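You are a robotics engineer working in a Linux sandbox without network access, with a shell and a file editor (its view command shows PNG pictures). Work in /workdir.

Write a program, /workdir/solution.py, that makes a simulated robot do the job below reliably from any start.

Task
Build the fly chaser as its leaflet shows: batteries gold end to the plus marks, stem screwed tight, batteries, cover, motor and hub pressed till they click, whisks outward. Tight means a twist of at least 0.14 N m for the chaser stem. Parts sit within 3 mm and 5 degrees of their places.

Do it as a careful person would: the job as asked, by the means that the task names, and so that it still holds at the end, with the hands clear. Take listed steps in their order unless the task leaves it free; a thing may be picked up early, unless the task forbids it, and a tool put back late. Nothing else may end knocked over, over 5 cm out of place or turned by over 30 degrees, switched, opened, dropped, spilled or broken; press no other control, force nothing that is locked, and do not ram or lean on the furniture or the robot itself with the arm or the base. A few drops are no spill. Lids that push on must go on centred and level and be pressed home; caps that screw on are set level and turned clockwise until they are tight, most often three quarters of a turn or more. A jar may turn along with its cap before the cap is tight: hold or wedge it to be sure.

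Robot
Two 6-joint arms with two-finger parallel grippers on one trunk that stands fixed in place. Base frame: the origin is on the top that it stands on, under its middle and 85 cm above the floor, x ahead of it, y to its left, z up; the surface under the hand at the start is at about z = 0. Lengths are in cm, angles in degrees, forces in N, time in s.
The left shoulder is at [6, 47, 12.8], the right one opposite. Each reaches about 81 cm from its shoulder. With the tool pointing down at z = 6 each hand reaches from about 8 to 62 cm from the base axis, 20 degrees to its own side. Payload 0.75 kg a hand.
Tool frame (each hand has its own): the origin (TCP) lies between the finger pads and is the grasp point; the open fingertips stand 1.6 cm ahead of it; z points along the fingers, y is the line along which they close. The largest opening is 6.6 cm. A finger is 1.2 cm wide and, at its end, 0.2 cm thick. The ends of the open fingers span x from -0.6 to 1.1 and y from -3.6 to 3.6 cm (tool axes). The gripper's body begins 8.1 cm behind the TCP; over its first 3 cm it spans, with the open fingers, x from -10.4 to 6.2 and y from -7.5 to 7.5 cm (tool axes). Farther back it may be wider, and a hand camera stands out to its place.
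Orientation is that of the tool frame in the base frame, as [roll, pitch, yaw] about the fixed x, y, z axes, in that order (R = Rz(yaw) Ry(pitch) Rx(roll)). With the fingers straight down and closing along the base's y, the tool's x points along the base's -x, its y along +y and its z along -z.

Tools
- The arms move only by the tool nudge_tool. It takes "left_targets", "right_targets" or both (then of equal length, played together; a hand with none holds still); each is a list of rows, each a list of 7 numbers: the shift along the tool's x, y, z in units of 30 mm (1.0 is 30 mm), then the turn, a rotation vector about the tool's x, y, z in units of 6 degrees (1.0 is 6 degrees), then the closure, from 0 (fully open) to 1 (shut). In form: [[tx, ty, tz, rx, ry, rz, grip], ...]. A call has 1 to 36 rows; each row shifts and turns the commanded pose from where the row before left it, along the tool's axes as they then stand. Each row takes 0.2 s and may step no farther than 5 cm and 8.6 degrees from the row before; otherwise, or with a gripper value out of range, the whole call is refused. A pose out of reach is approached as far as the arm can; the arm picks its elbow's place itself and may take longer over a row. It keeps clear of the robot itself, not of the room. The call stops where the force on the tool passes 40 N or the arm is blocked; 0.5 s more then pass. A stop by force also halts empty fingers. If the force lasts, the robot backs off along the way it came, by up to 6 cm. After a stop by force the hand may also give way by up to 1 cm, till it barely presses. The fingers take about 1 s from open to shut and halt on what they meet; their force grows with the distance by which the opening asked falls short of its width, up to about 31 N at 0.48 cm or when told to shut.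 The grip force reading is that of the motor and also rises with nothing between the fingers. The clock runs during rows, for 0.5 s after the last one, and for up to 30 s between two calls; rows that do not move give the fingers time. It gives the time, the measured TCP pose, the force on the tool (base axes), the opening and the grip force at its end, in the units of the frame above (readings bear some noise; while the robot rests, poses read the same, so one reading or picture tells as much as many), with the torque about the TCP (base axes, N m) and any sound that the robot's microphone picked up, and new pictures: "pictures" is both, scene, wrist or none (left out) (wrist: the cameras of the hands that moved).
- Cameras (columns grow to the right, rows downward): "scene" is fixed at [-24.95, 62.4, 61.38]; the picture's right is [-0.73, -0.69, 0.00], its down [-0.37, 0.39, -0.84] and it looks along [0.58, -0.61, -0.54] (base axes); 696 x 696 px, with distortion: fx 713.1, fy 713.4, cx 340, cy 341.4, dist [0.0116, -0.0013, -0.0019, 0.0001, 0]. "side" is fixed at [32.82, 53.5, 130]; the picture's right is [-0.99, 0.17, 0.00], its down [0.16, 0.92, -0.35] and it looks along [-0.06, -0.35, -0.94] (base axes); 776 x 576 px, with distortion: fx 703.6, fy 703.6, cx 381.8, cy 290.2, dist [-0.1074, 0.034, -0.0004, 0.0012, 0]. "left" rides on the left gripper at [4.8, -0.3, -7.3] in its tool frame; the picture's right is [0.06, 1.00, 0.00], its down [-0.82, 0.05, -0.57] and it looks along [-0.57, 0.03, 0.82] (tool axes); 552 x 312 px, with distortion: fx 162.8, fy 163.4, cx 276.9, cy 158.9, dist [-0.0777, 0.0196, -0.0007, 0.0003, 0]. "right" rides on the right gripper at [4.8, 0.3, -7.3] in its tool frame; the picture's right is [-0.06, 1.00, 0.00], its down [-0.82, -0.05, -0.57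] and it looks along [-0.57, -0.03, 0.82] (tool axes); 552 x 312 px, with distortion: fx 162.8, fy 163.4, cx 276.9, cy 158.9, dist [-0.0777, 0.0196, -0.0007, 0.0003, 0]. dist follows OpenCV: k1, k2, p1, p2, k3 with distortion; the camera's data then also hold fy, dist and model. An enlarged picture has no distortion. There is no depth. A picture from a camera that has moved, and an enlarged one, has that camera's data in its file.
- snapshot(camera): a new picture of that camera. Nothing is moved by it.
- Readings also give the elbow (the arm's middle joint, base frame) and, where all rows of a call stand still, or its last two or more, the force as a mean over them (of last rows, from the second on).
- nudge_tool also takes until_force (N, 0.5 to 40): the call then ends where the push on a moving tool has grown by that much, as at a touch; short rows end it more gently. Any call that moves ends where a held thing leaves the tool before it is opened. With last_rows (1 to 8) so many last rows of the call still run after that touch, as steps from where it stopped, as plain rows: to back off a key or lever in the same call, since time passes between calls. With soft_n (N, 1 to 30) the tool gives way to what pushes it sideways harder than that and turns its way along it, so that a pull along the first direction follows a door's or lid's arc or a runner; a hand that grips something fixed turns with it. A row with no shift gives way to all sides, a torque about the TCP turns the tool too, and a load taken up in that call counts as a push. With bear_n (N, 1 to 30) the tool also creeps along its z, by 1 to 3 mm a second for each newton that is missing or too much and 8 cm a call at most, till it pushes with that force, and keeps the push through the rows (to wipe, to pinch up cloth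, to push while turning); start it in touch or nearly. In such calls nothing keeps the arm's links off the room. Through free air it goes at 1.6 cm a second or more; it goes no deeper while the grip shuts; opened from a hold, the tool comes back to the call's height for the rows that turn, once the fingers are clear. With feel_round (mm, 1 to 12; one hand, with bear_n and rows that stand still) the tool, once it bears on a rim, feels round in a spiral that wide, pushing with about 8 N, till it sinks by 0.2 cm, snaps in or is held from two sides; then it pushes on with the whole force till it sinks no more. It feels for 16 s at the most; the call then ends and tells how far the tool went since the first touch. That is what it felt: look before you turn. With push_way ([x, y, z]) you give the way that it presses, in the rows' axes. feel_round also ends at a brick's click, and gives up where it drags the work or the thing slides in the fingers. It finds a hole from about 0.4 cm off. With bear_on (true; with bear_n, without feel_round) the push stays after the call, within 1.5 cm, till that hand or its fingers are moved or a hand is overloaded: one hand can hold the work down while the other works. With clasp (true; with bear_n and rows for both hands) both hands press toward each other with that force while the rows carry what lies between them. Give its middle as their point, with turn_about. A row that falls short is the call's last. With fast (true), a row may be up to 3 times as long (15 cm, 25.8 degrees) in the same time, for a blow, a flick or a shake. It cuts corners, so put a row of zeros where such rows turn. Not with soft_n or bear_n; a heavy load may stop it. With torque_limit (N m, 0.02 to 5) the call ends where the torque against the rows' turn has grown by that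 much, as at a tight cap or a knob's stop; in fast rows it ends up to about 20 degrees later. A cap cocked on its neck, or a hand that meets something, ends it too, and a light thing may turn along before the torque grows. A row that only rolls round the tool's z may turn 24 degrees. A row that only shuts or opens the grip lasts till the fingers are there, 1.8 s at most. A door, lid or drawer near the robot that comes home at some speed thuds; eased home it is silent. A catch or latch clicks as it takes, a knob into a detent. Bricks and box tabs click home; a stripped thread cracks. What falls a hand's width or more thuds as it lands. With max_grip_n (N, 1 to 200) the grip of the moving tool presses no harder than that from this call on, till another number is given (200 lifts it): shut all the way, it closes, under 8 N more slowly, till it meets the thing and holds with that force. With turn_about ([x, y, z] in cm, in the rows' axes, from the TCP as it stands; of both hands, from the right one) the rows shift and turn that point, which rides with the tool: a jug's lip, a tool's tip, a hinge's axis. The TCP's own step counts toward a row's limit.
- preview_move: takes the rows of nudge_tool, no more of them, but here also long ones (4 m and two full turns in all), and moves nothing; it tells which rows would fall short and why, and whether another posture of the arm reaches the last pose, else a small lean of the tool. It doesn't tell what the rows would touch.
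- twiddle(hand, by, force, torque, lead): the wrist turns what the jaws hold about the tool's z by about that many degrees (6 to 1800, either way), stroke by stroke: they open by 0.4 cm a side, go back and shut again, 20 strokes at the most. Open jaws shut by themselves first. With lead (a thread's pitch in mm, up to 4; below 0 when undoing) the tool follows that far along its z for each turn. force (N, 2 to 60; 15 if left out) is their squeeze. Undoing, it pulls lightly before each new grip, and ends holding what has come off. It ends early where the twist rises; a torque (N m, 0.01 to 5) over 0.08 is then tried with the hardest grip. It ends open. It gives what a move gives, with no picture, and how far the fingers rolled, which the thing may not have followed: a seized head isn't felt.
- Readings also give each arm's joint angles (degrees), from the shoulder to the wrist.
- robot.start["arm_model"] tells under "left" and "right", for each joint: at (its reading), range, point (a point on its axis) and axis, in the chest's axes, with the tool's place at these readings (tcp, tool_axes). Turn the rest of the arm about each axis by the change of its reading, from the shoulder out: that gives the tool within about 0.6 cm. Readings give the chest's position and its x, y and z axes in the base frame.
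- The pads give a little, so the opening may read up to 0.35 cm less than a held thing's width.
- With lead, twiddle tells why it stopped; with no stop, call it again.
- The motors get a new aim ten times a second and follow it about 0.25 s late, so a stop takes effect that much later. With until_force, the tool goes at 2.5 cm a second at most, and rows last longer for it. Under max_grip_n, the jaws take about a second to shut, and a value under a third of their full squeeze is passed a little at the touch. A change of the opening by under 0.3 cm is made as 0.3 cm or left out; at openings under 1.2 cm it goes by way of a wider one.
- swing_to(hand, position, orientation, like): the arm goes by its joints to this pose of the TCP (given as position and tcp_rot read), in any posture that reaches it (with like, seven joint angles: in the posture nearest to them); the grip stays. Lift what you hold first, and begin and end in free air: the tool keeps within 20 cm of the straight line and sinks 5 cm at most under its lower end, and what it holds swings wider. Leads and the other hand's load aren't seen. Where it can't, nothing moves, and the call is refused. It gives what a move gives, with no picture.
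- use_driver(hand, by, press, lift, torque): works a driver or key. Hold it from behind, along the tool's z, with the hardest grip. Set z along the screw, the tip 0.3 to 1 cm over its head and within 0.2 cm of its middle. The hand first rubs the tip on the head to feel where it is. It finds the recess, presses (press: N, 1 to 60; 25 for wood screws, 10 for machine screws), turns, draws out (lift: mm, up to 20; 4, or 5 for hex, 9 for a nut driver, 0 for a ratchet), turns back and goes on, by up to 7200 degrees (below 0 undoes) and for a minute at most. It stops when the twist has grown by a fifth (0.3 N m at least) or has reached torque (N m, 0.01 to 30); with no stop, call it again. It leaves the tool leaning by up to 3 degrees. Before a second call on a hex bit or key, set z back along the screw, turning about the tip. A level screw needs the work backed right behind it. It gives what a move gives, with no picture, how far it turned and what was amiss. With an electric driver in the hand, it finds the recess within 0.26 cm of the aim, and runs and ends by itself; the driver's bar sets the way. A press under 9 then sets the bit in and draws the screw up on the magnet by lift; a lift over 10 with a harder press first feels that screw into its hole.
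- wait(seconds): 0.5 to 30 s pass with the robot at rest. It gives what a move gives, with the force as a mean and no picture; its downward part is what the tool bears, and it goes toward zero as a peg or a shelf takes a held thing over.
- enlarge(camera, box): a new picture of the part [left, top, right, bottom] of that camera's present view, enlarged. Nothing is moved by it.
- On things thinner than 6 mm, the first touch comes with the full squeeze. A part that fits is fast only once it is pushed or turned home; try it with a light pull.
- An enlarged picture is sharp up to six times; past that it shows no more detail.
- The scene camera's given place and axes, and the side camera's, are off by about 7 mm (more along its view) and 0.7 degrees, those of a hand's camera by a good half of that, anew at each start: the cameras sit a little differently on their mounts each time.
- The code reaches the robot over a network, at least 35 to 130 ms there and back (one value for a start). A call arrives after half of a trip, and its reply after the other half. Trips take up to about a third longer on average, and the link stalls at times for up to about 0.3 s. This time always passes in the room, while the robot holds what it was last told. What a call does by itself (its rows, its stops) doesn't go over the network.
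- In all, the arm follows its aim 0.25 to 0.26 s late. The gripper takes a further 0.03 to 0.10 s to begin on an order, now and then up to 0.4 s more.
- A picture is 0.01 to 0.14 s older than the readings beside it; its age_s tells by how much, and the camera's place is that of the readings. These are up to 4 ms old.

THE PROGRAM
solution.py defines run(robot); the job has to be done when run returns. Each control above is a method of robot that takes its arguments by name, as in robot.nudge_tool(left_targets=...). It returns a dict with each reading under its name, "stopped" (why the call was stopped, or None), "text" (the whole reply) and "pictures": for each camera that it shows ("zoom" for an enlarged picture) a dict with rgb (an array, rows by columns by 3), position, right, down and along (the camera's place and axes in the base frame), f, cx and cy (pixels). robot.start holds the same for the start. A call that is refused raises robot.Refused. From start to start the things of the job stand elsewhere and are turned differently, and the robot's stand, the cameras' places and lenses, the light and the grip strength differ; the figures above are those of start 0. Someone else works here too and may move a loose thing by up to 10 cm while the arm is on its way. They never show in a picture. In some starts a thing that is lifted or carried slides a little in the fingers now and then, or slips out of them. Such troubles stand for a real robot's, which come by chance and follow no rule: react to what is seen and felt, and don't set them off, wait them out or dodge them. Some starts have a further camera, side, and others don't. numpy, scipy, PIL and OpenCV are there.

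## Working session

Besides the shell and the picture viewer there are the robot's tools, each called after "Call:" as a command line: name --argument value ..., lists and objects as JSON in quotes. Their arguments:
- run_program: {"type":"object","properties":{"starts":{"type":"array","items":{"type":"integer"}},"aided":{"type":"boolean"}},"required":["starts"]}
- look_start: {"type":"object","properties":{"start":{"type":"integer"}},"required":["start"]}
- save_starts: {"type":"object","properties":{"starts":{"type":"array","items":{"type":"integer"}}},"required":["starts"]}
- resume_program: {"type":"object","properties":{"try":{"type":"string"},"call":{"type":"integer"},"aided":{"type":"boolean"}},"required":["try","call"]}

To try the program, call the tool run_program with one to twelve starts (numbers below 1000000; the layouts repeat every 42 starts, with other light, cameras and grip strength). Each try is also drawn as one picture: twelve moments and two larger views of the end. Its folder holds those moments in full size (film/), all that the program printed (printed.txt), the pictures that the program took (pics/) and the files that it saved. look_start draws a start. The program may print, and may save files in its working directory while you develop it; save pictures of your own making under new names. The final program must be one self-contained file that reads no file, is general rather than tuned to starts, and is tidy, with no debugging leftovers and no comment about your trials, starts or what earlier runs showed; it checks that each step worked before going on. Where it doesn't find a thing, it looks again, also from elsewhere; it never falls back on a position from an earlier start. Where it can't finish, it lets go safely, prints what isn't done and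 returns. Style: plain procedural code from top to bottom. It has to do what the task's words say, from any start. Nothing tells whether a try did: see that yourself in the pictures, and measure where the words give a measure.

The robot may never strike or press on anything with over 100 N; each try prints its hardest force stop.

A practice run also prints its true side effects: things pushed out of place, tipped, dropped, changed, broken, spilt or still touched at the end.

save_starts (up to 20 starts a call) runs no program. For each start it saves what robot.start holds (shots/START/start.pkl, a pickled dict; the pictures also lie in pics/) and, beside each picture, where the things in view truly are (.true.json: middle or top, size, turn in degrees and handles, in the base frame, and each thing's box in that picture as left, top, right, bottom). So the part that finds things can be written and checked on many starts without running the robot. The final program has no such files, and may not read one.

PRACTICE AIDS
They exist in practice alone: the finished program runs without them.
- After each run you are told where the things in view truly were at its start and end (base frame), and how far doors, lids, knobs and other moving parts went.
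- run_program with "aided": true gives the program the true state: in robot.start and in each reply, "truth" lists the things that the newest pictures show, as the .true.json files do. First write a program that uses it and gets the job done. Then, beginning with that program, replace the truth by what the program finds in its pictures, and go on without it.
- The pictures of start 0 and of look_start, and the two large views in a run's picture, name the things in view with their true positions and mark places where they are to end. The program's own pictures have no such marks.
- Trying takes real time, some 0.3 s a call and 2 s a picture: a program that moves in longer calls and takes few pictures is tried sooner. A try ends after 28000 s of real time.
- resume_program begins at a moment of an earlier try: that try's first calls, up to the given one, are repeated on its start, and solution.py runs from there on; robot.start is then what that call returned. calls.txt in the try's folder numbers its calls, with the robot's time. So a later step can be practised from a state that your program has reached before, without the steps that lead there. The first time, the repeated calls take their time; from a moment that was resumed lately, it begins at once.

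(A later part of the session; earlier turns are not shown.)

```bash
cd /workdir && wc -l src/*.py && cat src/a_math.py src/b_shapes.py
```

```text
    80 src/a_math.py
   141 src/b_shapes.py
   263 src/c_fit.py
   122 src/d_arm.py
   305 src/e_move.py
   171 src/f_look.py
   166 src/g_find.py
   108 src/h_room.py
   258 src/i_grasp.py
   232 src/j_hold.py
   200 src/j_seat.py
   223 src/k_job.py
  2269 total
from contextlib import suppress
from itertools import islice, product

import cv2
import numpy as np
from numpy.linalg import inv
from scipy.sparse.csgraph import dijkstra
from scipy.spatial import ConvexHull
from scipy.spatial.distance import cdist
from scipy.spatial.transform import Rotation

# ---------------------------------------------------------------------------
# Poses are 4 x 4 matrices; lengths are in cm and angles in degrees.
# ---------------------------------------------------------------------------

X, Y, Z = np.eye(3)


def rot(vector):
    return cv2.Rodrigues(np.radians(np.asarray(vector, float)))[0]


def rotvec(R):
    return np.degrees(Rotation.from_matrix(R[:3, :3]).as_rotvec())


def pose(R=None, p=(0, 0, 0)):
    T = np.eye(4)
    if R is not None:
        T[:3, :3] = R
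    T[:3, 3] = p
    return T


def shift(*p):
    return pose(None, np.ravel(p))


def turn(vector):
    return pose(rot(vector))


def apply(T, points):
    return np.asarray(points, float) @ T[:3, :3].T + T[:3, 3]


def norm(v):
    return np.linalg.norm(v, axis=-1)


def unit(v):
    return np.asarray(v, float) / (norm(v)[..., None] + 1e-12)


def angle(a, b):
    return np.degrees(np.arccos(np.clip(unit(a) @ unit(b), -1, 1)))


def heading(v):
    return np.degrees(np.arctan2(v[1], v[0]))


def frames(x, z):
    """The rotation, or the stack of them, with this z axis whose x axis is nearest to x."""
    z = unit(z)
    y = unit(np.cross(z, x))
    return np.stack(np.broadcast_arrays(np.cross(y, z), y, z), -1)


def gap(A, B):
    """The shift and the turn, in world axes, that take pose A to pose B."""
    return np.r_[B[:3, 3] - A[:3, 3], rotvec(B[:3, :3] @ A[:3, :3].T)]


def moved(T, step):
    return pose(rot(step[3:]) @ T[:3, :3], T[:3, 3] + step[:3])


def ramp(v, low, high):
    return np.clip((v - low) / (high - low), 0, 1)


# ---------------------------------------------------------------------------
# Shapes: sets of painted convex solids.  Parts are drawn as they sit in the finished chaser.
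# ---------------------------------------------------------------------------

NOTHING, HIDDEN, TEAL, RED, PINK, BLUE, GOLD, BLACK, WHITE, WOOD, HOLE, STEEL, GREEN, PAINTS = range(14)
PLAIN = (TEAL, RED, PINK, BLUE, BLACK, GREEN)
BOTH = (-1, 1)


def box(x, y, z, fillet=0.0):
    """The corners of a box; a single number stands for the span from minus it to it."""
    x, y, z = ((-v, v) if np.isscalar(v) else v for v in (x, y, z))
    corners = np.array([(a, b, c) for a in x for b in y for c in z], float)
    if not fillet:
        return corners
    signs = np.sign(corners - corners.mean(0))
    ways = unit([w for w in np.ndindex(3, 3, 3) if max(w) == 2 and sum(w) != 3])
    return (corners[:, None] + fillet * signs[:, None] * (ways - 1)).reshape(-1, 3)


def lathe(profile, at=(0, 0), n=32):
    """The corners of a round solid about z, from pairs of radius and height."""
    a = np.arange(n) * 2 * np.pi / n
    return np.array([(at[0] + r * c, at[1] + r * s, z) for r, z in profile for c, s in zip(np.cos(a), np.sin(a))])


def along_x(corners):
    return corners[:, [2, 0, 1]]


def make_shape(solids):
    points, edges, sides, planes, balls = [], [], [], [], []
    for paint, corners in solids:
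        hull = ConvexHull(corners)
        face, k = np.nonzero(hull.neighbors > np.arange(len(hull.neighbors))[:, None])
        normals = hull.equations[np.c_[face, hull.neighbors[face, k]], :3]
        bent = np.sum(normals[:, 0] * normals[:, 1], 1) < 0.99999
        edges.append(hull.simplices[face[:, None], (k[:, None] + [1, 2]) % 3][bent] + sum(map(len, points)))
        sides.append(normals[bent])
        points.append(corners)
        planes.append(np.unique(hull.equations.round(5), axis=0).astype(np.float32))
        middle = (corners.min(0) + corners.max(0)) / 2
        balls.append([*middle, norm(corners - middle).max()])
    bounds = np.array([(corners.min(0), corners.max(0)) for corners in points], np.float32)
    points, edges, sides = map(np.concatenate, (points, edges, sides))
    skin = np.linspace(*points[edges.T], 16).reshape(-1, 3)
    skin = skin[np.unique(np.floor(skin / 1.1), axis=0, return_index=True)[1]]
    return dict(solids=solids, points=points, edges=edges, sides=sides, planes=planes, skin=np.c_[skin, np.full(len(skin), 0.3)],
                sharp=np.sum(sides[:, 0] * sides[:, 1], 1) < 0.75, balls=np.array(balls), bounds=bounds,
                paint=np.array([paint for paint, _ in solids]), spin=np.zeros(3))


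HOLDER_X, CELL_Y, STUD_X, DECK_Z, BOARD_Z = -3.0, 1.61, 4.68, 2.19, 0.8
SOCKET_X = 1.99


def base_solids():
    deck, stud = DECK_Z, (STUD_X, 0)
    solids = [(TEAL, box(7.3, 4.48, (0, deck), 0.26)),
              (BLACK, box((-6.3, 0.3), 2.71, (deck - 0.1, deck + 0.01))),
              (BLACK, lathe([(1.41, deck), (1.41, 2.44), (1.36, 2.49)], stud)),
              (STEEL, lathe([(0.375, 2.49), (0.375, 3.73), (0.275, 3.85)], stud, 16))]
    for j in BOTH:
        y = j * CELL_Y
        solids += [(BLACK, box((HOLDER_X + j * 3.13, HOLDER_X + j * 3.41), 3.0, (deck, 4.2))),
                   (GOLD, box((-2.88, -0.36), (y - 0.675, y + 0.675), (deck, deck + 0.02)))]
        for k in BOTH:
            clip = (HOLDER_X + k * 1.5, HOLDER_X + k * 2.1)
            solids += [(BLACK, box((HOLDER_X + k * 1.22, HOLDER_X + k * 3.41), (j * 2.72, j * 3.0), (deck, 4.2))),
                       (BLACK, box(clip, (y - 0.8, y + 0.8), (deck, deck + 0.37))),
                       (STEEL, box((HOLDER_X + k * 2.67, HOLDER_X + k * 3.1), (y - 0.37, y + 0.37), (deck + 0.3, 3.76)))]
            solids += [(BLACK, box(clip, (y + i * 0.8, y + i * 0.95), (deck, deck + 1.2))) for i in BOTH]
    return solids


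def hub_solids():
    solids = [(RED, lathe([(0.895, 0), (0.895, 1.59)])), (RED, box(2.0, 0.5, (0, 1.589))),
              (HOLE, lathe([(0.36, -0.005), (0.36, 1.595)], n=16))]
    for k in BOTH:
        solids += [(RED, box((k * 1.27, k * 2.7), 0.72, (0, 1.59))),
                   (HOLE, box((k * SOCKET_X - 0.415, k * SOCKET_X + 0.415), 0.415, (0.4, 1.595)))]
    return solids


def whisk_solids():
    rim = [(0.8, 0.51), (9.8, 1.39), (13.27, 1.23), (13.75, 1.03), (13.95, 0.55)]
    return [(BLACK, box(0.8, 0.7, (0, 1.6), 0.12)), (BLACK, box(0.4, 0.4, (-1.21, 0.2), 0.1)),
            (PINK, np.array([(x, k * y, z) for x, y in rim for k in BOTH for z in (0.91, 1.09)]))] + [
        (STEEL, lathe([(r, 1.04), (r, 1.1)], (x, 0), 20)) for x, r in ((6.9, 0.59), (9.41, 0.79), (12.12, 0.89))]


def board_solids():
    solids = [(WOOD, box(11.45, 31, (0, BOARD_Z))), (WOOD, box((-2.2, 8.7), (18.15, 18.85), (BOARD_Z, 3.08)))]
    solids += [(WOOD, box((x - 0.68, x + 0.68), (27.37, 28.73), (BOARD_Z, 2.1))) for x in (0.03, 6.52)]
    for y in CRADLES:
        solids += [(WOOD, box((-8.35, -6.35), (y - 0.2, y + 0.2), (BOARD_Z, 1.1)))]
        solids += [(WOOD, box((-7.35 + k * 0.75, -7.35 + k * 1.0), (y - 0.2, y + 0.2), (BOARD_Z, 1.9))) for k in BOTH]
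    return solids


def finger_solids(opening, paint):
    """The two fingers in the tool frame: first their wedges, then their heels."""
    wedge = np.array([(x, y, z) for x, z, ys in ((-0.1, 1.55, (0, 0.08)), (0.93, 1.47, (0, 0.08)),
                                                 (-1.78, -3, (0.46, 1.97)), (1.83, -3, (0.46, 1.97))) for y in ys])
    heel = np.array([(x, y, z) for x, z, out in ((-1.78, -3, 2.0), (1.9, -2.9, 2.3), (2.55, -3.9, 2.6), (2.75, -5, 2.8),
                                                 (1.9, -8, 3.4), (-1.6, -8, 3.2), (-2.7, -5, 2.8)) for y in (0.46, out)])
    return [(tint, (corners + [0, opening / 2, 0]) * [1, k, 1]) for tint, corners in ((paint, wedge), (HIDDEN, heel)) for k in BOTH]


CRADLES = (14.3, 17.9, 23.3, 26.9)
SHAPES = {name: make_shape(solids) for name, solids in dict(
    base=base_solids(),
    battery=[(BLUE, along_x(lathe([(0.64, -2.5), (0.72, -2.42), (0.72, 0.66)], n=24))),
             (GOLD, along_x(lathe([(0.72, 0.66), (0.72, 2.28), (0.64, 2.36)], n=24))),
             (GOLD, along_x(lathe([(0.27, 2.36), (0.27, 2.5)], n=12)))],
    cover=[(WHITE, box(3.75, 3.37, (0, 2.31))), (WHITE, box(2.01, 0.66, (2.0, 3.86), 0.15))],
    stem=[(STEEL, lathe([(1.09, 0), (1.09, 12)])), (HOLE, lathe([(0.44, -0.005), (0.44, 1)], n=16)),
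          (STEEL, lathe([(0.595, 12), (0.595, 13.15), (0.54, 13.31), (0.4, 13.4)], n=20))],
    motor=[(TEAL, lathe([(1.63, 0), (1.7, 0.07), (1.7, 2.98)])), (WHITE, lathe([(1.705, 2.98), (1.705, 3.6)])),
           (TEAL, lathe([(1.7, 3.6), (1.7, 4.13), (1.46, 4.48)])), (HOLE, lathe([(0.64, -0.005), (0.64, 1)], n=20)),
           (STEEL, lathe([(0.25, 4.48), (0.25, 5.53), (0.15, 5.68)], n=12))],
    hub=hub_solids(),
    whisk=whisk_solids(),
    board=board_solids(),
    leaflet=[(WHITE, np.array([(x + d, y, z) for x, z in ((-9.6, 0.75), (4.7, 26.5)) for y in (-21, 21) for d in (0, 0.15)]))],
    scale=[(GREEN, box((-6.9, 8.6), 8.25, (0, 17), 1.0)), (STEEL, box((-8.9, 10.0), 9.9, (19.9, 20.3))),
           (WHITE, along_x(lathe([(7.6, -8.3), (7.6, -6.8)], (0, 8.5))))],
    printer=[(BLACK, box((-9.4, 5.7), 5.9, (0, 7.7), 0.3)), (BLACK, box((-15.7, -9.4), 3.95, (0, 3.05), 0.3)),
             (BLACK, box((-3.75, 5.7), 5.9, (7.7, 10.6), 0.6)), (WHITE, lathe([(1, 7.7), (1, 7.95)], (-7.3, -2.5), 12))],
    table=[(HIDDEN, box(150, 150, (-5, 0)))],
    trunk=[(HIDDEN, lathe([(5.6, 0), (5.6, 8)], n=12)),
           (HIDDEN, np.r_[lathe([(3, 8)], n=8), lathe([(3, 60)], (-18, 0), 8)])] + [
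        (HIDDEN, lathe(profile, (6, 47 * k), 12)) for k in BOTH for profile in ([(11, 0), (11, 1)], [(7, 0), (7, 8), (5, 16)])],
).items()}
SHAPES['battery']['spin'], SHAPES['stem']['spin'], SHAPES['motor']['spin'] = X, Z, Z


def make_body(name, T, **more):
    return dict(name=name, shape=SHAPES[name], T=T, **more)
```

```bash
cd /workdir && cat src/c_fit.py src/d_arm.py
```

```text
# ---------------------------------------------------------------------------
# Fitting the shapes to the edges in pictures
# ---------------------------------------------------------------------------

def project(view, points):
    """Pixels and depths of world points in a view."""
    c = apply(inv(view['T']), points)
    depth = c[..., 2]
    return c[..., :2] / np.maximum(depth, 0.3)[..., None] * view['f'] + view['c'], depth


def rays(view, pixels):
    """World directions through pixels, scaled to a depth of 1."""
    d = (np.asarray(pixels, float) - view['c']) / view['f']
    return np.concatenate([d, np.ones_like(d[..., :1])], -1) @ view['T'][:3, :3].T


def in_picture(view, pixels, margin=0):
    height, width = view['rgb'].shape[:2]
    return ((pixels > margin) & (pixels < [width - 1 - margin, height - 1 - margin])).all(-1)


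def likeness(rgb, paint):
    """How well colours suit a paint, from 0 to 1."""
    r, g, b = np.moveaxis(rgb.astype(np.float32), -1, 0)
    top = np.maximum(np.maximum(r, g), b)
    scale = top + 12
    vivid = (top - np.minimum(np.minimum(r, g), b)) / scale
    if paint == TEAL:
        return ramp((np.minimum(g, b) - r) / scale, 0.08, 0.24) * ramp(abs(g - b) / scale, 0.36, 0.22) * ramp(top, 18, 40)
    if paint == RED:
        return ramp((r - g - 1.5 * np.maximum(g - b, 0)) / scale, 0.12, 0.34) * ramp((b - g) / scale, 0.17, 0.08)
    if paint == PINK:
        return ramp((r - g) / scale, 0.1, 0.26) * ramp((b - g) / scale, 0.02, 0.11) * ramp(top, 25, 55)
    if paint == BLUE:
        return ramp((b - np.maximum(r, g)) / scale, 0.1, 0.3)
    if paint == GOLD:
        return ramp((g - b) / scale, 0.2, 0.42) * ramp((r - g) / scale, -0.05, 0.05) * ramp(top, 25, 60)
    if paint == BLACK:
        return ramp(top, 125, 65) * ramp(vivid * scale, 55, 25)
    if paint == WHITE:
        return ramp(top, 45, 120) * ramp(vivid, 0.42, 0.22)
    if paint == WOOD:
        return ramp((r - b) / scale, 0.1, 0.24) * ramp((g - b) / scale, 0.04, 0.12) * ramp((r - g) / scale, 0.0, 0.07)
    if paint == GREEN:
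        return ramp((g - np.maximum(r, b)) / scale, 0.1, 0.25)
    if paint == HOLE:
        return ramp(top, 190, 110)
    return np.full(top.shape, 0.6, np.float32)


def cast(shape, T, origin, directions):
    """Where rays first meet a shape: their depths and the solids that they meet."""
    origin = apply(inv(T), origin)
    directions = (directions @ T[:3, :3]).astype(np.float32)
    depth = np.full(len(directions), np.inf)
    solid = np.full(len(directions), -1)
    facing = np.zeros((len(directions), 3))
    to_balls = shape['balls'][:, :3] - origin
    along = unit(directions) @ to_balls.T
    near = norm(to_balls) ** 2 - along ** 2 < shape['balls'][:, 3] ** 2
    for k in np.flatnonzero(near.any(0)):
        rows, planes = np.flatnonzero(near[:, k]), shape['planes'][k]
        slope = directions[rows] @ planes[:, :3].T + np.float32(1e-9)
        t = (-planes[:, 3] - planes[:, :3] @ origin).astype(np.float32) / slope
        enter = np.where(slope < 0, t, -np.inf)
        face = enter.argmax(1)
        enter = enter[np.arange(len(rows)), face]
        hit = (enter < np.where(slope > 0, t, np.inf).min(1)) & (enter > 0) & (enter < depth[rows])
        depth[rows[hit]], solid[rows[hit]], facing[rows[hit]] = enter[hit], k, planes[face[hit], :3]
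    return depth, solid, facing @ T[:3, :3].T


def cast_all(bodies, origin, directions):
    """Depth, paint and surface normal of what rays meet first among the bodies."""
    depth = np.full(len(directions), np.inf)
    paint = np.full(len(directions), NOTHING)
    facing = np.zeros((len(directions), 3))
    for body in bodies:
        d, solid, n = cast(body['shape'], body['T'], origin, directions)
        hit = d < depth
        depth[hit], paint[hit], facing[hit] = d[hit], body['shape']['paint'][solid[hit]], n[hit]
    return depth, paint, facing


def outline(view, body, bodies, count):
    """Points on a body's visible edges, with the paints on both sides of them."""
    shape, T, eye = body['shape'], body['T'], view['T'][:3, 3]
    ends = shape['points'][shape['edges']]
    front = np.einsum('ijk,ik->ij', shape['sides'], apply(inv(T), eye) - ends[:, 0]) > 0
    edge = np.flatnonzero((front[:, 0] != front[:, 1]) | (front.all(1) & shape['sharp']))
    depth = project(view, apply(T, ends[edge]))[1]
    too_near = np.clip((2 - depth) / np.maximum(depth[:, ::-1] - depth, 0.001), 0, 1)
    ends[edge] += too_near[..., None] * (ends[edge, ::-1] - ends[edge])
    px, depth = project(view, apply(T, ends[edge]))
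    size = np.array(view['rgb'].shape[1::-1])
    length = norm(np.diff(np.clip(px, 0, size), axis=1)[:, 0]).clip(0, 1e4) * (depth.min(1) > 1)
    full = norm(px[:, 1] - px[:, 0]).clip(0, 4000) * (length > 0)
    spacing = max(length.sum() / count, 2.5)
    marks = np.arange(spacing / 2, full.sum(), spacing)
    which = np.searchsorted(np.cumsum(full), marks)
    part = (np.cumsum(full)[which] - marks) / full[which]
    edge, across = edge[which], unit(px[which, 1] - px[which, 0]) @ [[0, 1], [-1, 0]]
    local = ends[edge, 0] + part[:, None] * (ends[edge, 1] - ends[edge, 0])
    px, depth = project(view, apply(T, local))
    keep = in_picture(view, px, 4)
    across, local, px, depth = (a[keep] for a in (across, local, px, depth))
    looks = rays(view, np.concatenate([px, px - 2 * across, px + 2 * across]))
    d, paint, facing = (np.split(a, 3) for a in cast_all(bodies, eye, looks))
    same = paint[1] == paint[2]
    with np.errstate(invalid='ignore'):
        crease = (np.sum(facing[1] * facing[2], 1) < 0.6) | (abs(d[1] - d[2]) > 0.8)
    keep = (d[0] > depth - 0.04) & (~same | (crease & (paint[1] != NOTHING) & (paint[1] != BLACK)))
    keep &= (paint[1] != HIDDEN) & (paint[2] != HIDDEN)
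    return dict(local=local[keep], px=px[keep], across=across[keep], paints=np.column_stack(paint[1:])[keep], spacing=spacing)


def edge_scores(view, line, reach):
    """Adds to an outline where, and how clearly, fitting edges lie across it."""
    steps = np.arange(-reach - 4, reach + 5)
    grid = line['px'][:, None] + steps[None, :, None] * line['across'][:, None]
    along = (line['across'] @ [[0, 1], [-1, 0]])[:, None]
    colour = sum(cv2.remap(view['rgb'], (grid + k * along).astype(np.float32), None, cv2.INTER_LINEAR,
                           borderMode=cv2.BORDER_REPLICATE) for k in (-1, 0, 1)) / 3
    change = norm(colour[:, 2:] - colour[:, :-2])
    before, here, after = change[:, 2:-4], change[:, 3:-3], change[:, 4:-2]
    sides = (colour[:, 1:-7] + colour[:, 2:-6]) / 2, (colour[:, 6:-2] + colour[:, 7:-1]) / 2
    score = (here > before) * (here >= after) * here ** 2 / (here ** 2 + (6 + 0.05 * norm(colour[:, 4:-4])) ** 2)
    for k in (0, 1):
        own, other = line['paints'][:, k], line['paints'][:, 1 - k]
        for paint in np.unique(own[own != NOTHING]):
            rows = own == paint
            score[rows] *= 0.03 + 0.97 * likeness(sides[k][rows], paint)
            rows &= (other != paint) & (other != HOLE)
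            score[rows] *= 1 - (0.85 if paint in PLAIN else 0.3) * likeness(sides[1 - k][rows], paint)
    score[line['paints'][:, 0] == line['paints'][:, 1]] *= 0.5
    line['score'] = score
    line['offset'] = steps[4:-4] + np.clip(0.5 * (after - before) / (2 * here - before - after + 1e-6), -0.5, 0.5)


def pull(view, body, line, blur):
    """How far each outline point is from the picture's edge, and how sure that is."""
    world = apply(body['T'], line['local'])
    px, depth = project(view, world)
    off = line['offset'] - np.sum((px - line['px']) * line['across'], 1)[:, None]
    weight = line['score'] * np.exp(-0.5 * (off / blur) ** 2)
    weight *= weight / (weight.max(1, keepdims=True) + 1e-9)
    total = weight.sum(1)
    slope = np.column_stack([line['across'] * view['f'], -np.sum(line['across'] * (px - view['c']), 1)])
    slope = slope / np.maximum(depth, 1)[:, None] @ view['T'][:3, :3].T
    return (weight * off).sum(1) / (total + 1e-9), total / (total + 0.25), slope, world


def spread(shift_cm, turn_deg, R=np.eye(3)):
    """The information matrix of a pose that is known to so many cm and degrees along the axes of R."""
    both = np.kron(np.eye(2), R)
    return both @ np.diag(np.r_[np.ones(3) * shift_cm, np.ones(3) * turn_deg] ** -2.0) @ both.T


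def fit(views, bodies, reach=12, rigs=(), count=260):
    """Moves the bodies that have an 'info', and the rigs that carry the views, till edges and shapes agree.

    Bodies with 'used' take part, the others only hide things.  Each used body gets a 'match' from 0 to 1.
    A round body is kept from spinning, as that does not show."""
    used = [b for b in bodies if b.get('used', 'info' in b)]
    free = [b for b in bodies if 'info' in b] + list(rigs)
    slot = {id(node): slice(6 * k, 6 * k + 6) for k, node in enumerate(free)}
    priors = [node.get('prior', node['T']) for node in free]
    mounts = [inv(v['rig']['T']) @ v['T'] if id(v.get('rig')) in slot else None for v in views]
    lines, H = [], np.zeros((6 * len(free),) * 2)
    for width in [w for w in (reach, reach // 2) if w > 7] + [6, 4]:
        lines = [(v, b, outline(v, b, bodies + v.get('hiders', []), count)) for v in views for b in used]
        lines = [entry for entry in lines if len(entry[2]['px']) > 3]
        for view, body, line in lines:
            edge_scores(view, line, width)
        for blur in np.geomspace(width / 2, max(width / 6, 0.9), 5 if free else 0):
            H, push = np.zeros((6 * len(free),) * 2), np.zeros(6 * len(free))
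            for view, body, line in lines:
                error, weight, slope, world = pull(view, body, line, blur)
                J = np.zeros((len(error), len(push)))
                for node, sign in ((body, 1), (view.get('rig'), -1)):
                    if id(node) in slot:
                        J[:, slot[id(node)]] = sign * np.c_[slope, np.radians(np.cross(world - node['T'][:3, 3], slope))]
                weight = weight / (0.6 * blur) ** 2 / np.sqrt(max(weight.sum() / 12, 1))
                H += J.T @ (J * weight[:, None])
                push += J.T @ (error * weight)
            for node, prior in zip(free, priors):
                spin = np.r_[0, 0, 0, node['T'][:3, :3] @ node['shape']['spin']] if 'shape' in node else np.zeros(6)
                H[slot[id(node)], slot[id(node)]] += node['info'] + 1000 * np.outer(spin, spin)
                push[slot[id(node)]] += node['info'] @ gap(node['T'], prior)
            step = np.linalg.solve(H, push)
            for node in free:
                node['T'] = moved(node['T'], step[slot[id(node)]])
            for view, mount in zip(views, mounts):
                if mount is not None:
                    view['T'] = view['rig']['T'] @ mount
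    for body in used:
        sure = [pull(v, b, line, 1.2)[1] for v, b, line in lines if b is body]
        body['seen'] = sum(map(len, sure))
        body['proof'] = sum((pull(v, b, line, 1.2)[1] - 0.33).sum() * line['spacing'] for v, b, line in lines if b is body)
        body['match'] = np.mean(np.concatenate(sure)) / 0.8 if sure else 0.0
    for node in free:
        node['cov'] = inv(H)[slot[id(node)], slot[id(node)]]
    return lines


def sight_map(view, bodies):
    """Which pixels are not covered by the fingers or by these bodies."""
    height, width = view['rgb'].shape[:2]
    grid = np.mgrid[2:width:5, 2:height:5].T
    depth = cast_all(bodies + view.get('hiders', []), view['T'][:3, 3], rays(view, grid.reshape(-1, 2)))[0]
    free = cv2.erode(np.isinf(depth).reshape(grid.shape[:2]).astype(np.uint8), np.ones((3, 3)))
    return np.pad(cv2.resize(free, (width - 2, height - 2), interpolation=cv2.INTER_NEAREST), 1)


def nearness_maps(view, radius):
    """For each pixel, whether each paint, and an edge of each of 8 directions, is near."""
    if radius not in view['maps']:
        dx, dy = (cv2.Sobel(view['rgb'], cv2.CV_32F, *d, scale=0.25) for d in ((1, 0), (0, 1)))
        xx, xy, yy = (dx * dx).sum(2), (dx * dy).sum(2), (dy * dy).sum(2)
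        power = np.hypot(xx - yy, 2 * xy)
        strength = power / (power + (7 + 0.05 * norm(view['rgb'])) ** 2)
        bins = np.arctan2(2 * xy, xx - yy) * 4 / np.pi
        layers = [likeness(view['rgb'], paint) for paint in range(PAINTS)]
        layers += [strength * (abs((bins - k + 4) % 8 - 4) < 0.8) for k in range(8)]
        disc = cv2.getStructuringElement(cv2.MORPH_ELLIPSE, (2 * radius + 1,) * 2)
        layers = np.array([cv2.blur(cv2.dilate((255 * layer).astype(np.uint8), disc), (radius | 1,) * 2) for layer in layers])
        layers[[NOTHING, HIDDEN, STEEL, HOLE]] = 255
        view['maps'][radius] = layers
    return view['maps'][radius]


def disc_of(radius, step, plane=(X, Y)):
    grid = np.mgrid[-radius:radius + step / 2:step, -radius:radius + step / 2:step].reshape(2, -1).T
    return grid[norm(grid) <= radius + step / 2] @ np.array(plane)


def search(views, shape, poses, shifts, slack=0.35):
    """Tries a shape at these poses, each with all the shifts.  Returns the best score and shifted pose for each."""
    found = []
    for T in poses:
        body, total, count = dict(shape=shape, T=T), np.zeros(len(shifts)), np.full(len(shifts), 10.0)
        for view in views:
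            line = outline(view, body, [body], 60)
            if len(line['px']) < 5:
                continue
            points = apply(inv(view['T']) @ T, line['local']).astype(np.float32)
            maps = nearness_maps(view, 2 ** int(np.clip(np.log2(slack * view['f'] / np.median(points[:, 2])) + 0.5, 0, 4)))
            x, y, z = points.T[:, :, None] + (shifts @ view['T'][:3, :3]).T[:, None].astype(np.float32)
            _, height, width = maps.shape
            zoom = np.float32(view['f']) / np.maximum(z, 1)
            cell = (y * zoom + np.float32(view['c'][1] + 0.5)).clip(0, height - 1).astype(np.int32) * width
            cell += (x * zoom + np.float32(view['c'][0] + 0.5)).clip(0, width - 1).astype(np.int32)
            bins = PAINTS + np.rint(np.arctan2(*line['across'].T[::-1]) * 8 / np.pi).astype(int) % 8
            edge, left, right = (maps.take(cell + (layer * height * width)[:, None]) for layer in (bins, *line['paints'].T))
            shown = view['open'].take(cell)
            total += ((edge * shown).astype(np.float32) * left * right).sum(0) / 255 ** 3
            count += 0.25 * len(cell) + 0.75 * shown.sum(0)
        best = np.argmax(total / count)
        found.append((total[best] / count[best], shift(shifts[best]) @ T))
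    return found


# ---------------------------------------------------------------------------
# The arms: kinematics and clearance
# ---------------------------------------------------------------------------

HANDS = ('left', 'right')
OTHER = dict(left='right', right='left')
SHOULDER = dict(left=np.array([6, 47, 12.8]), right=np.array([6, -47, 12.8]))
SIGNS = dict(left=np.array([-1, 1, 1, -1, 1, -1]), right=np.ones(6))
LOWEST, HIGHEST = np.array([-175, -104, 2, -175, -105, -175]), np.array([175, 70, 178, 175, 126, 175])
UPPER_ARM, FOREARM, HAND_LENGTH = np.array([5.955, 0, 30]), 30.0, 19.98
MOUNTS = dict(left=pose(rot([-28.05, -26.48, 83.54]), (4.77, -0.27, -7.37)),
              right=pose(rot([-26.78, -28.58, 90.17]), (4.8, 0.27, -7.37)))
FULL_OPENING = 6.6


def hinge(axis, degrees):
    """Turns about the axis with this number, as a stack of poses."""
    i, j = (axis + 1) % 3, (axis + 2) % 3
    T = np.zeros(np.shape(degrees) + (4, 4)) + np.eye(4)
    T[..., i, i] = T[..., j, j] = np.cos(np.radians(degrees))
    T[..., j, i] = np.sin(np.radians(degrees))
    T[..., i, j] = -T[..., j, i]
    return T


def links(hand, joints):
    """The poses of upper arm, forearm and tool, for one set of joint angles or many."""
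    a = np.moveaxis(joints * SIGNS[hand], -1, 0)
    upper = shift(SHOULDER[hand]) @ hinge(2, a[0]) @ hinge(1, a[1])
    fore = upper @ shift(UPPER_ARM) @ hinge(1, a[2])
    return upper, fore, fore @ shift(FOREARM * Z) @ hinge(2, a[3]) @ hinge(1, a[4]) @ hinge(2, a[5]) @ shift(HAND_LENGTH * Z)


def tool_at(hand, joints):
    return links(hand, joints)[2]


def joints_for(hand, T, near=None):
    """Joint angles for tool poses, with the wrist least twisted or nearest to a posture; nan where out of reach."""
    x, y, z = np.moveaxis(T[..., :3, 3] - HAND_LENGTH * T[..., :3, 2] - SHOULDER[hand], -1, 0)
    upper, kink = norm(UPPER_ARM), np.arctan2(UPPER_ARM[0], UPPER_ARM[2])
    cos = (x ** 2 + y ** 2 + z ** 2 - upper ** 2 - FOREARM ** 2) / (2 * upper * FOREARM)
    bend = np.arccos(np.where(abs(cos) < 1, cos, np.nan))
    lean = np.arctan2(np.hypot(x, y), z) - np.arctan2(FOREARM * np.sin(bend), upper + FOREARM * cos)
    arm = np.degrees([np.arctan2(y, x), lean - kink, bend + kink])
    M = hinge(1, -arm[1] - arm[2]) @ hinge(2, -arm[0]) @ T
    both = [np.stack([*arm, *np.degrees([np.arctan2(k * M[..., 1, 2], k * M[..., 0, 2]), k * np.arccos(M[..., 2, 2].clip(-1, 1)),
                                         np.arctan2(k * M[..., 2, 1], -k * M[..., 2, 0])])], -1) * SIGNS[hand] for k in BOTH]
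    cost = [abs(q[..., 3:4]) if near is None else abs(q - near)[..., 3:5].sum(-1, keepdims=True) for q in both]
    return np.where(cost[0] < cost[1], *both)


def joint_room(joints):
    """Degrees that a posture keeps from the joints' stops, from the straight elbow and from folding the hand on to the shoulder."""
    room = np.minimum(np.minimum(joints - LOWEST, HIGHEST - joints).min(-1), joints[..., 2] - 22)
    folded = joints[..., 2] + 0.4 * joints[..., 4] * np.cos(np.radians(joints[..., 3]))
    return np.nan_to_num(np.minimum(room, 176 - folded), nan=-99)


def ball_row(a, b, radius, count):
    return np.column_stack([np.linspace(a, b, count), np.full(count, radius)])


FINGER_BALLS = np.concatenate([ball_row((x0, y, z), (x1, y, z), r, 4) for x0, x1, y, z, r in (
    (-0.4, 0.85, 0.1, 1.48, 0.1), (-0.4, 0.9, 0.18, 1.0, 0.17), (-0.4, 0.9, 0.3, 0.45, 0.26), (-0.45, 0.9, 0.47, -0.2, 0.36),
    (-0.6, 0.95, 0.7, -1.0, 0.5), (-0.8, 1.05, 0.97, -2.0, 0.65), (-1.1, 1.4, 1.3, -3.2, 0.85), (-1.6, 1.7, 1.6, -4.8, 1.15),
    (-0.7, 0.7, 1.9, -6.8, 1.4))])
HAND_BALLS = np.concatenate([
    ball_row((-1.0, -6.1, -9.3), (-1.0, 6.1, -9.3), 1.7, 7), ball_row((1.0, -6.1, -9.3), (1.0, 6.1, -9.3), 1.7, 7),
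    ball_row((0, 0, -12.2), (0, 0, -20), 3.5, 4), ball_row((3.2, 0, -9), (5, 0, -8), 1.3, 2),
    ball_row((-6.7, -1.2, -12), (-6.7, 1.2, -12), 1.9, 2), ball_row((-8.9, -1.2, -10.8), (-8.9, 1.2, -10.8), 1.9, 2),
    ball_row((-4, 0, -12), (-4, 0, -12), 1.8, 1)])
FOREARM_BALLS = np.concatenate([ball_row((0, 0, 0), (0, 0, 0), 5, 1), ball_row((0, 0, 4), (0, 0, 27), 3.9, 7)])
UPPER_BALLS = ball_row((0, 0, 14), (0, 0, 30), 3.6, 5)
FINGERS = 2 * len(FINGER_BALLS)


def carried(T, balls):
    """Balls, given in the frame of a pose or of a stack of poses, in the world."""
    middles = balls[:, :3] @ np.swapaxes(T[..., :3, :3], -1, -2) + T[..., None, :3, 3]
    return np.concatenate([middles, np.broadcast_to(balls[:, 3:], middles.shape[:-1] + (1,))], -1)


def hand_balls(opening):
    return np.concatenate([(FINGER_BALLS + [0, opening / 2, 0, 0]) * [1, k, 1, 1] for k in BOTH] + [HAND_BALLS])


def arm_balls(hand, joints, tool_balls):
    """Balls that cover an arm, beginning with those that ride on its tool."""
    upper, fore, tool = links(hand, joints)
    return np.concatenate([carried(tool, tool_balls), carried(fore, FOREARM_BALLS), carried(upper, UPPER_BALLS)], -2)


def off_box(points, low, high):
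    out = np.maximum(low - points, points - high)
    return norm(np.maximum(out, 0)) + np.minimum(out.max(-1), 0)


def clearance(balls, bodies, most=4.0):
    """How far each ball is from the bodies, less the leeway that a body asks for."""
    flat = balls.reshape(-1, 4).astype(np.float32)
    room = np.full(len(flat), most, np.float32)
    for body in bodies:
        radii = flat[:, 3] + np.float32(body.get('leeway', 0))
        if 'balls' in body:
            local, middles = flat[:, :3], body['balls'][:, :3]
            rows = np.flatnonzero(off_box(local, middles.min(0) - 5, middles.max(0) + 5) - radii < room)
            apart = cdist(local[rows], middles) - body['balls'][:, 3]
            room[rows] = np.minimum(room[rows], apart.min(1) - radii[rows])
            continue
        bounds = body['shape']['bounds']
        local = apply(inv(body['T']), flat[:, :3]).astype(np.float32)
        near = np.flatnonzero(off_box(local, bounds[:, 0].min(0), bounds[:, 1].max(0)) - radii < room)
        for (low, high), planes in zip(bounds, body['shape']['planes']) if len(near) else ():
            apart = off_box(local[near], low, high) - radii[near]
            close = apart < room[near]
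            rows = near[close]
            outside = (local[rows] @ planes[:, :3].T + planes[:, 3]).max(1) - radii[rows]
            room[rows] = np.minimum(room[rows], np.maximum(apart[close], outside))
    return room.reshape(balls.shape[:-1])
```

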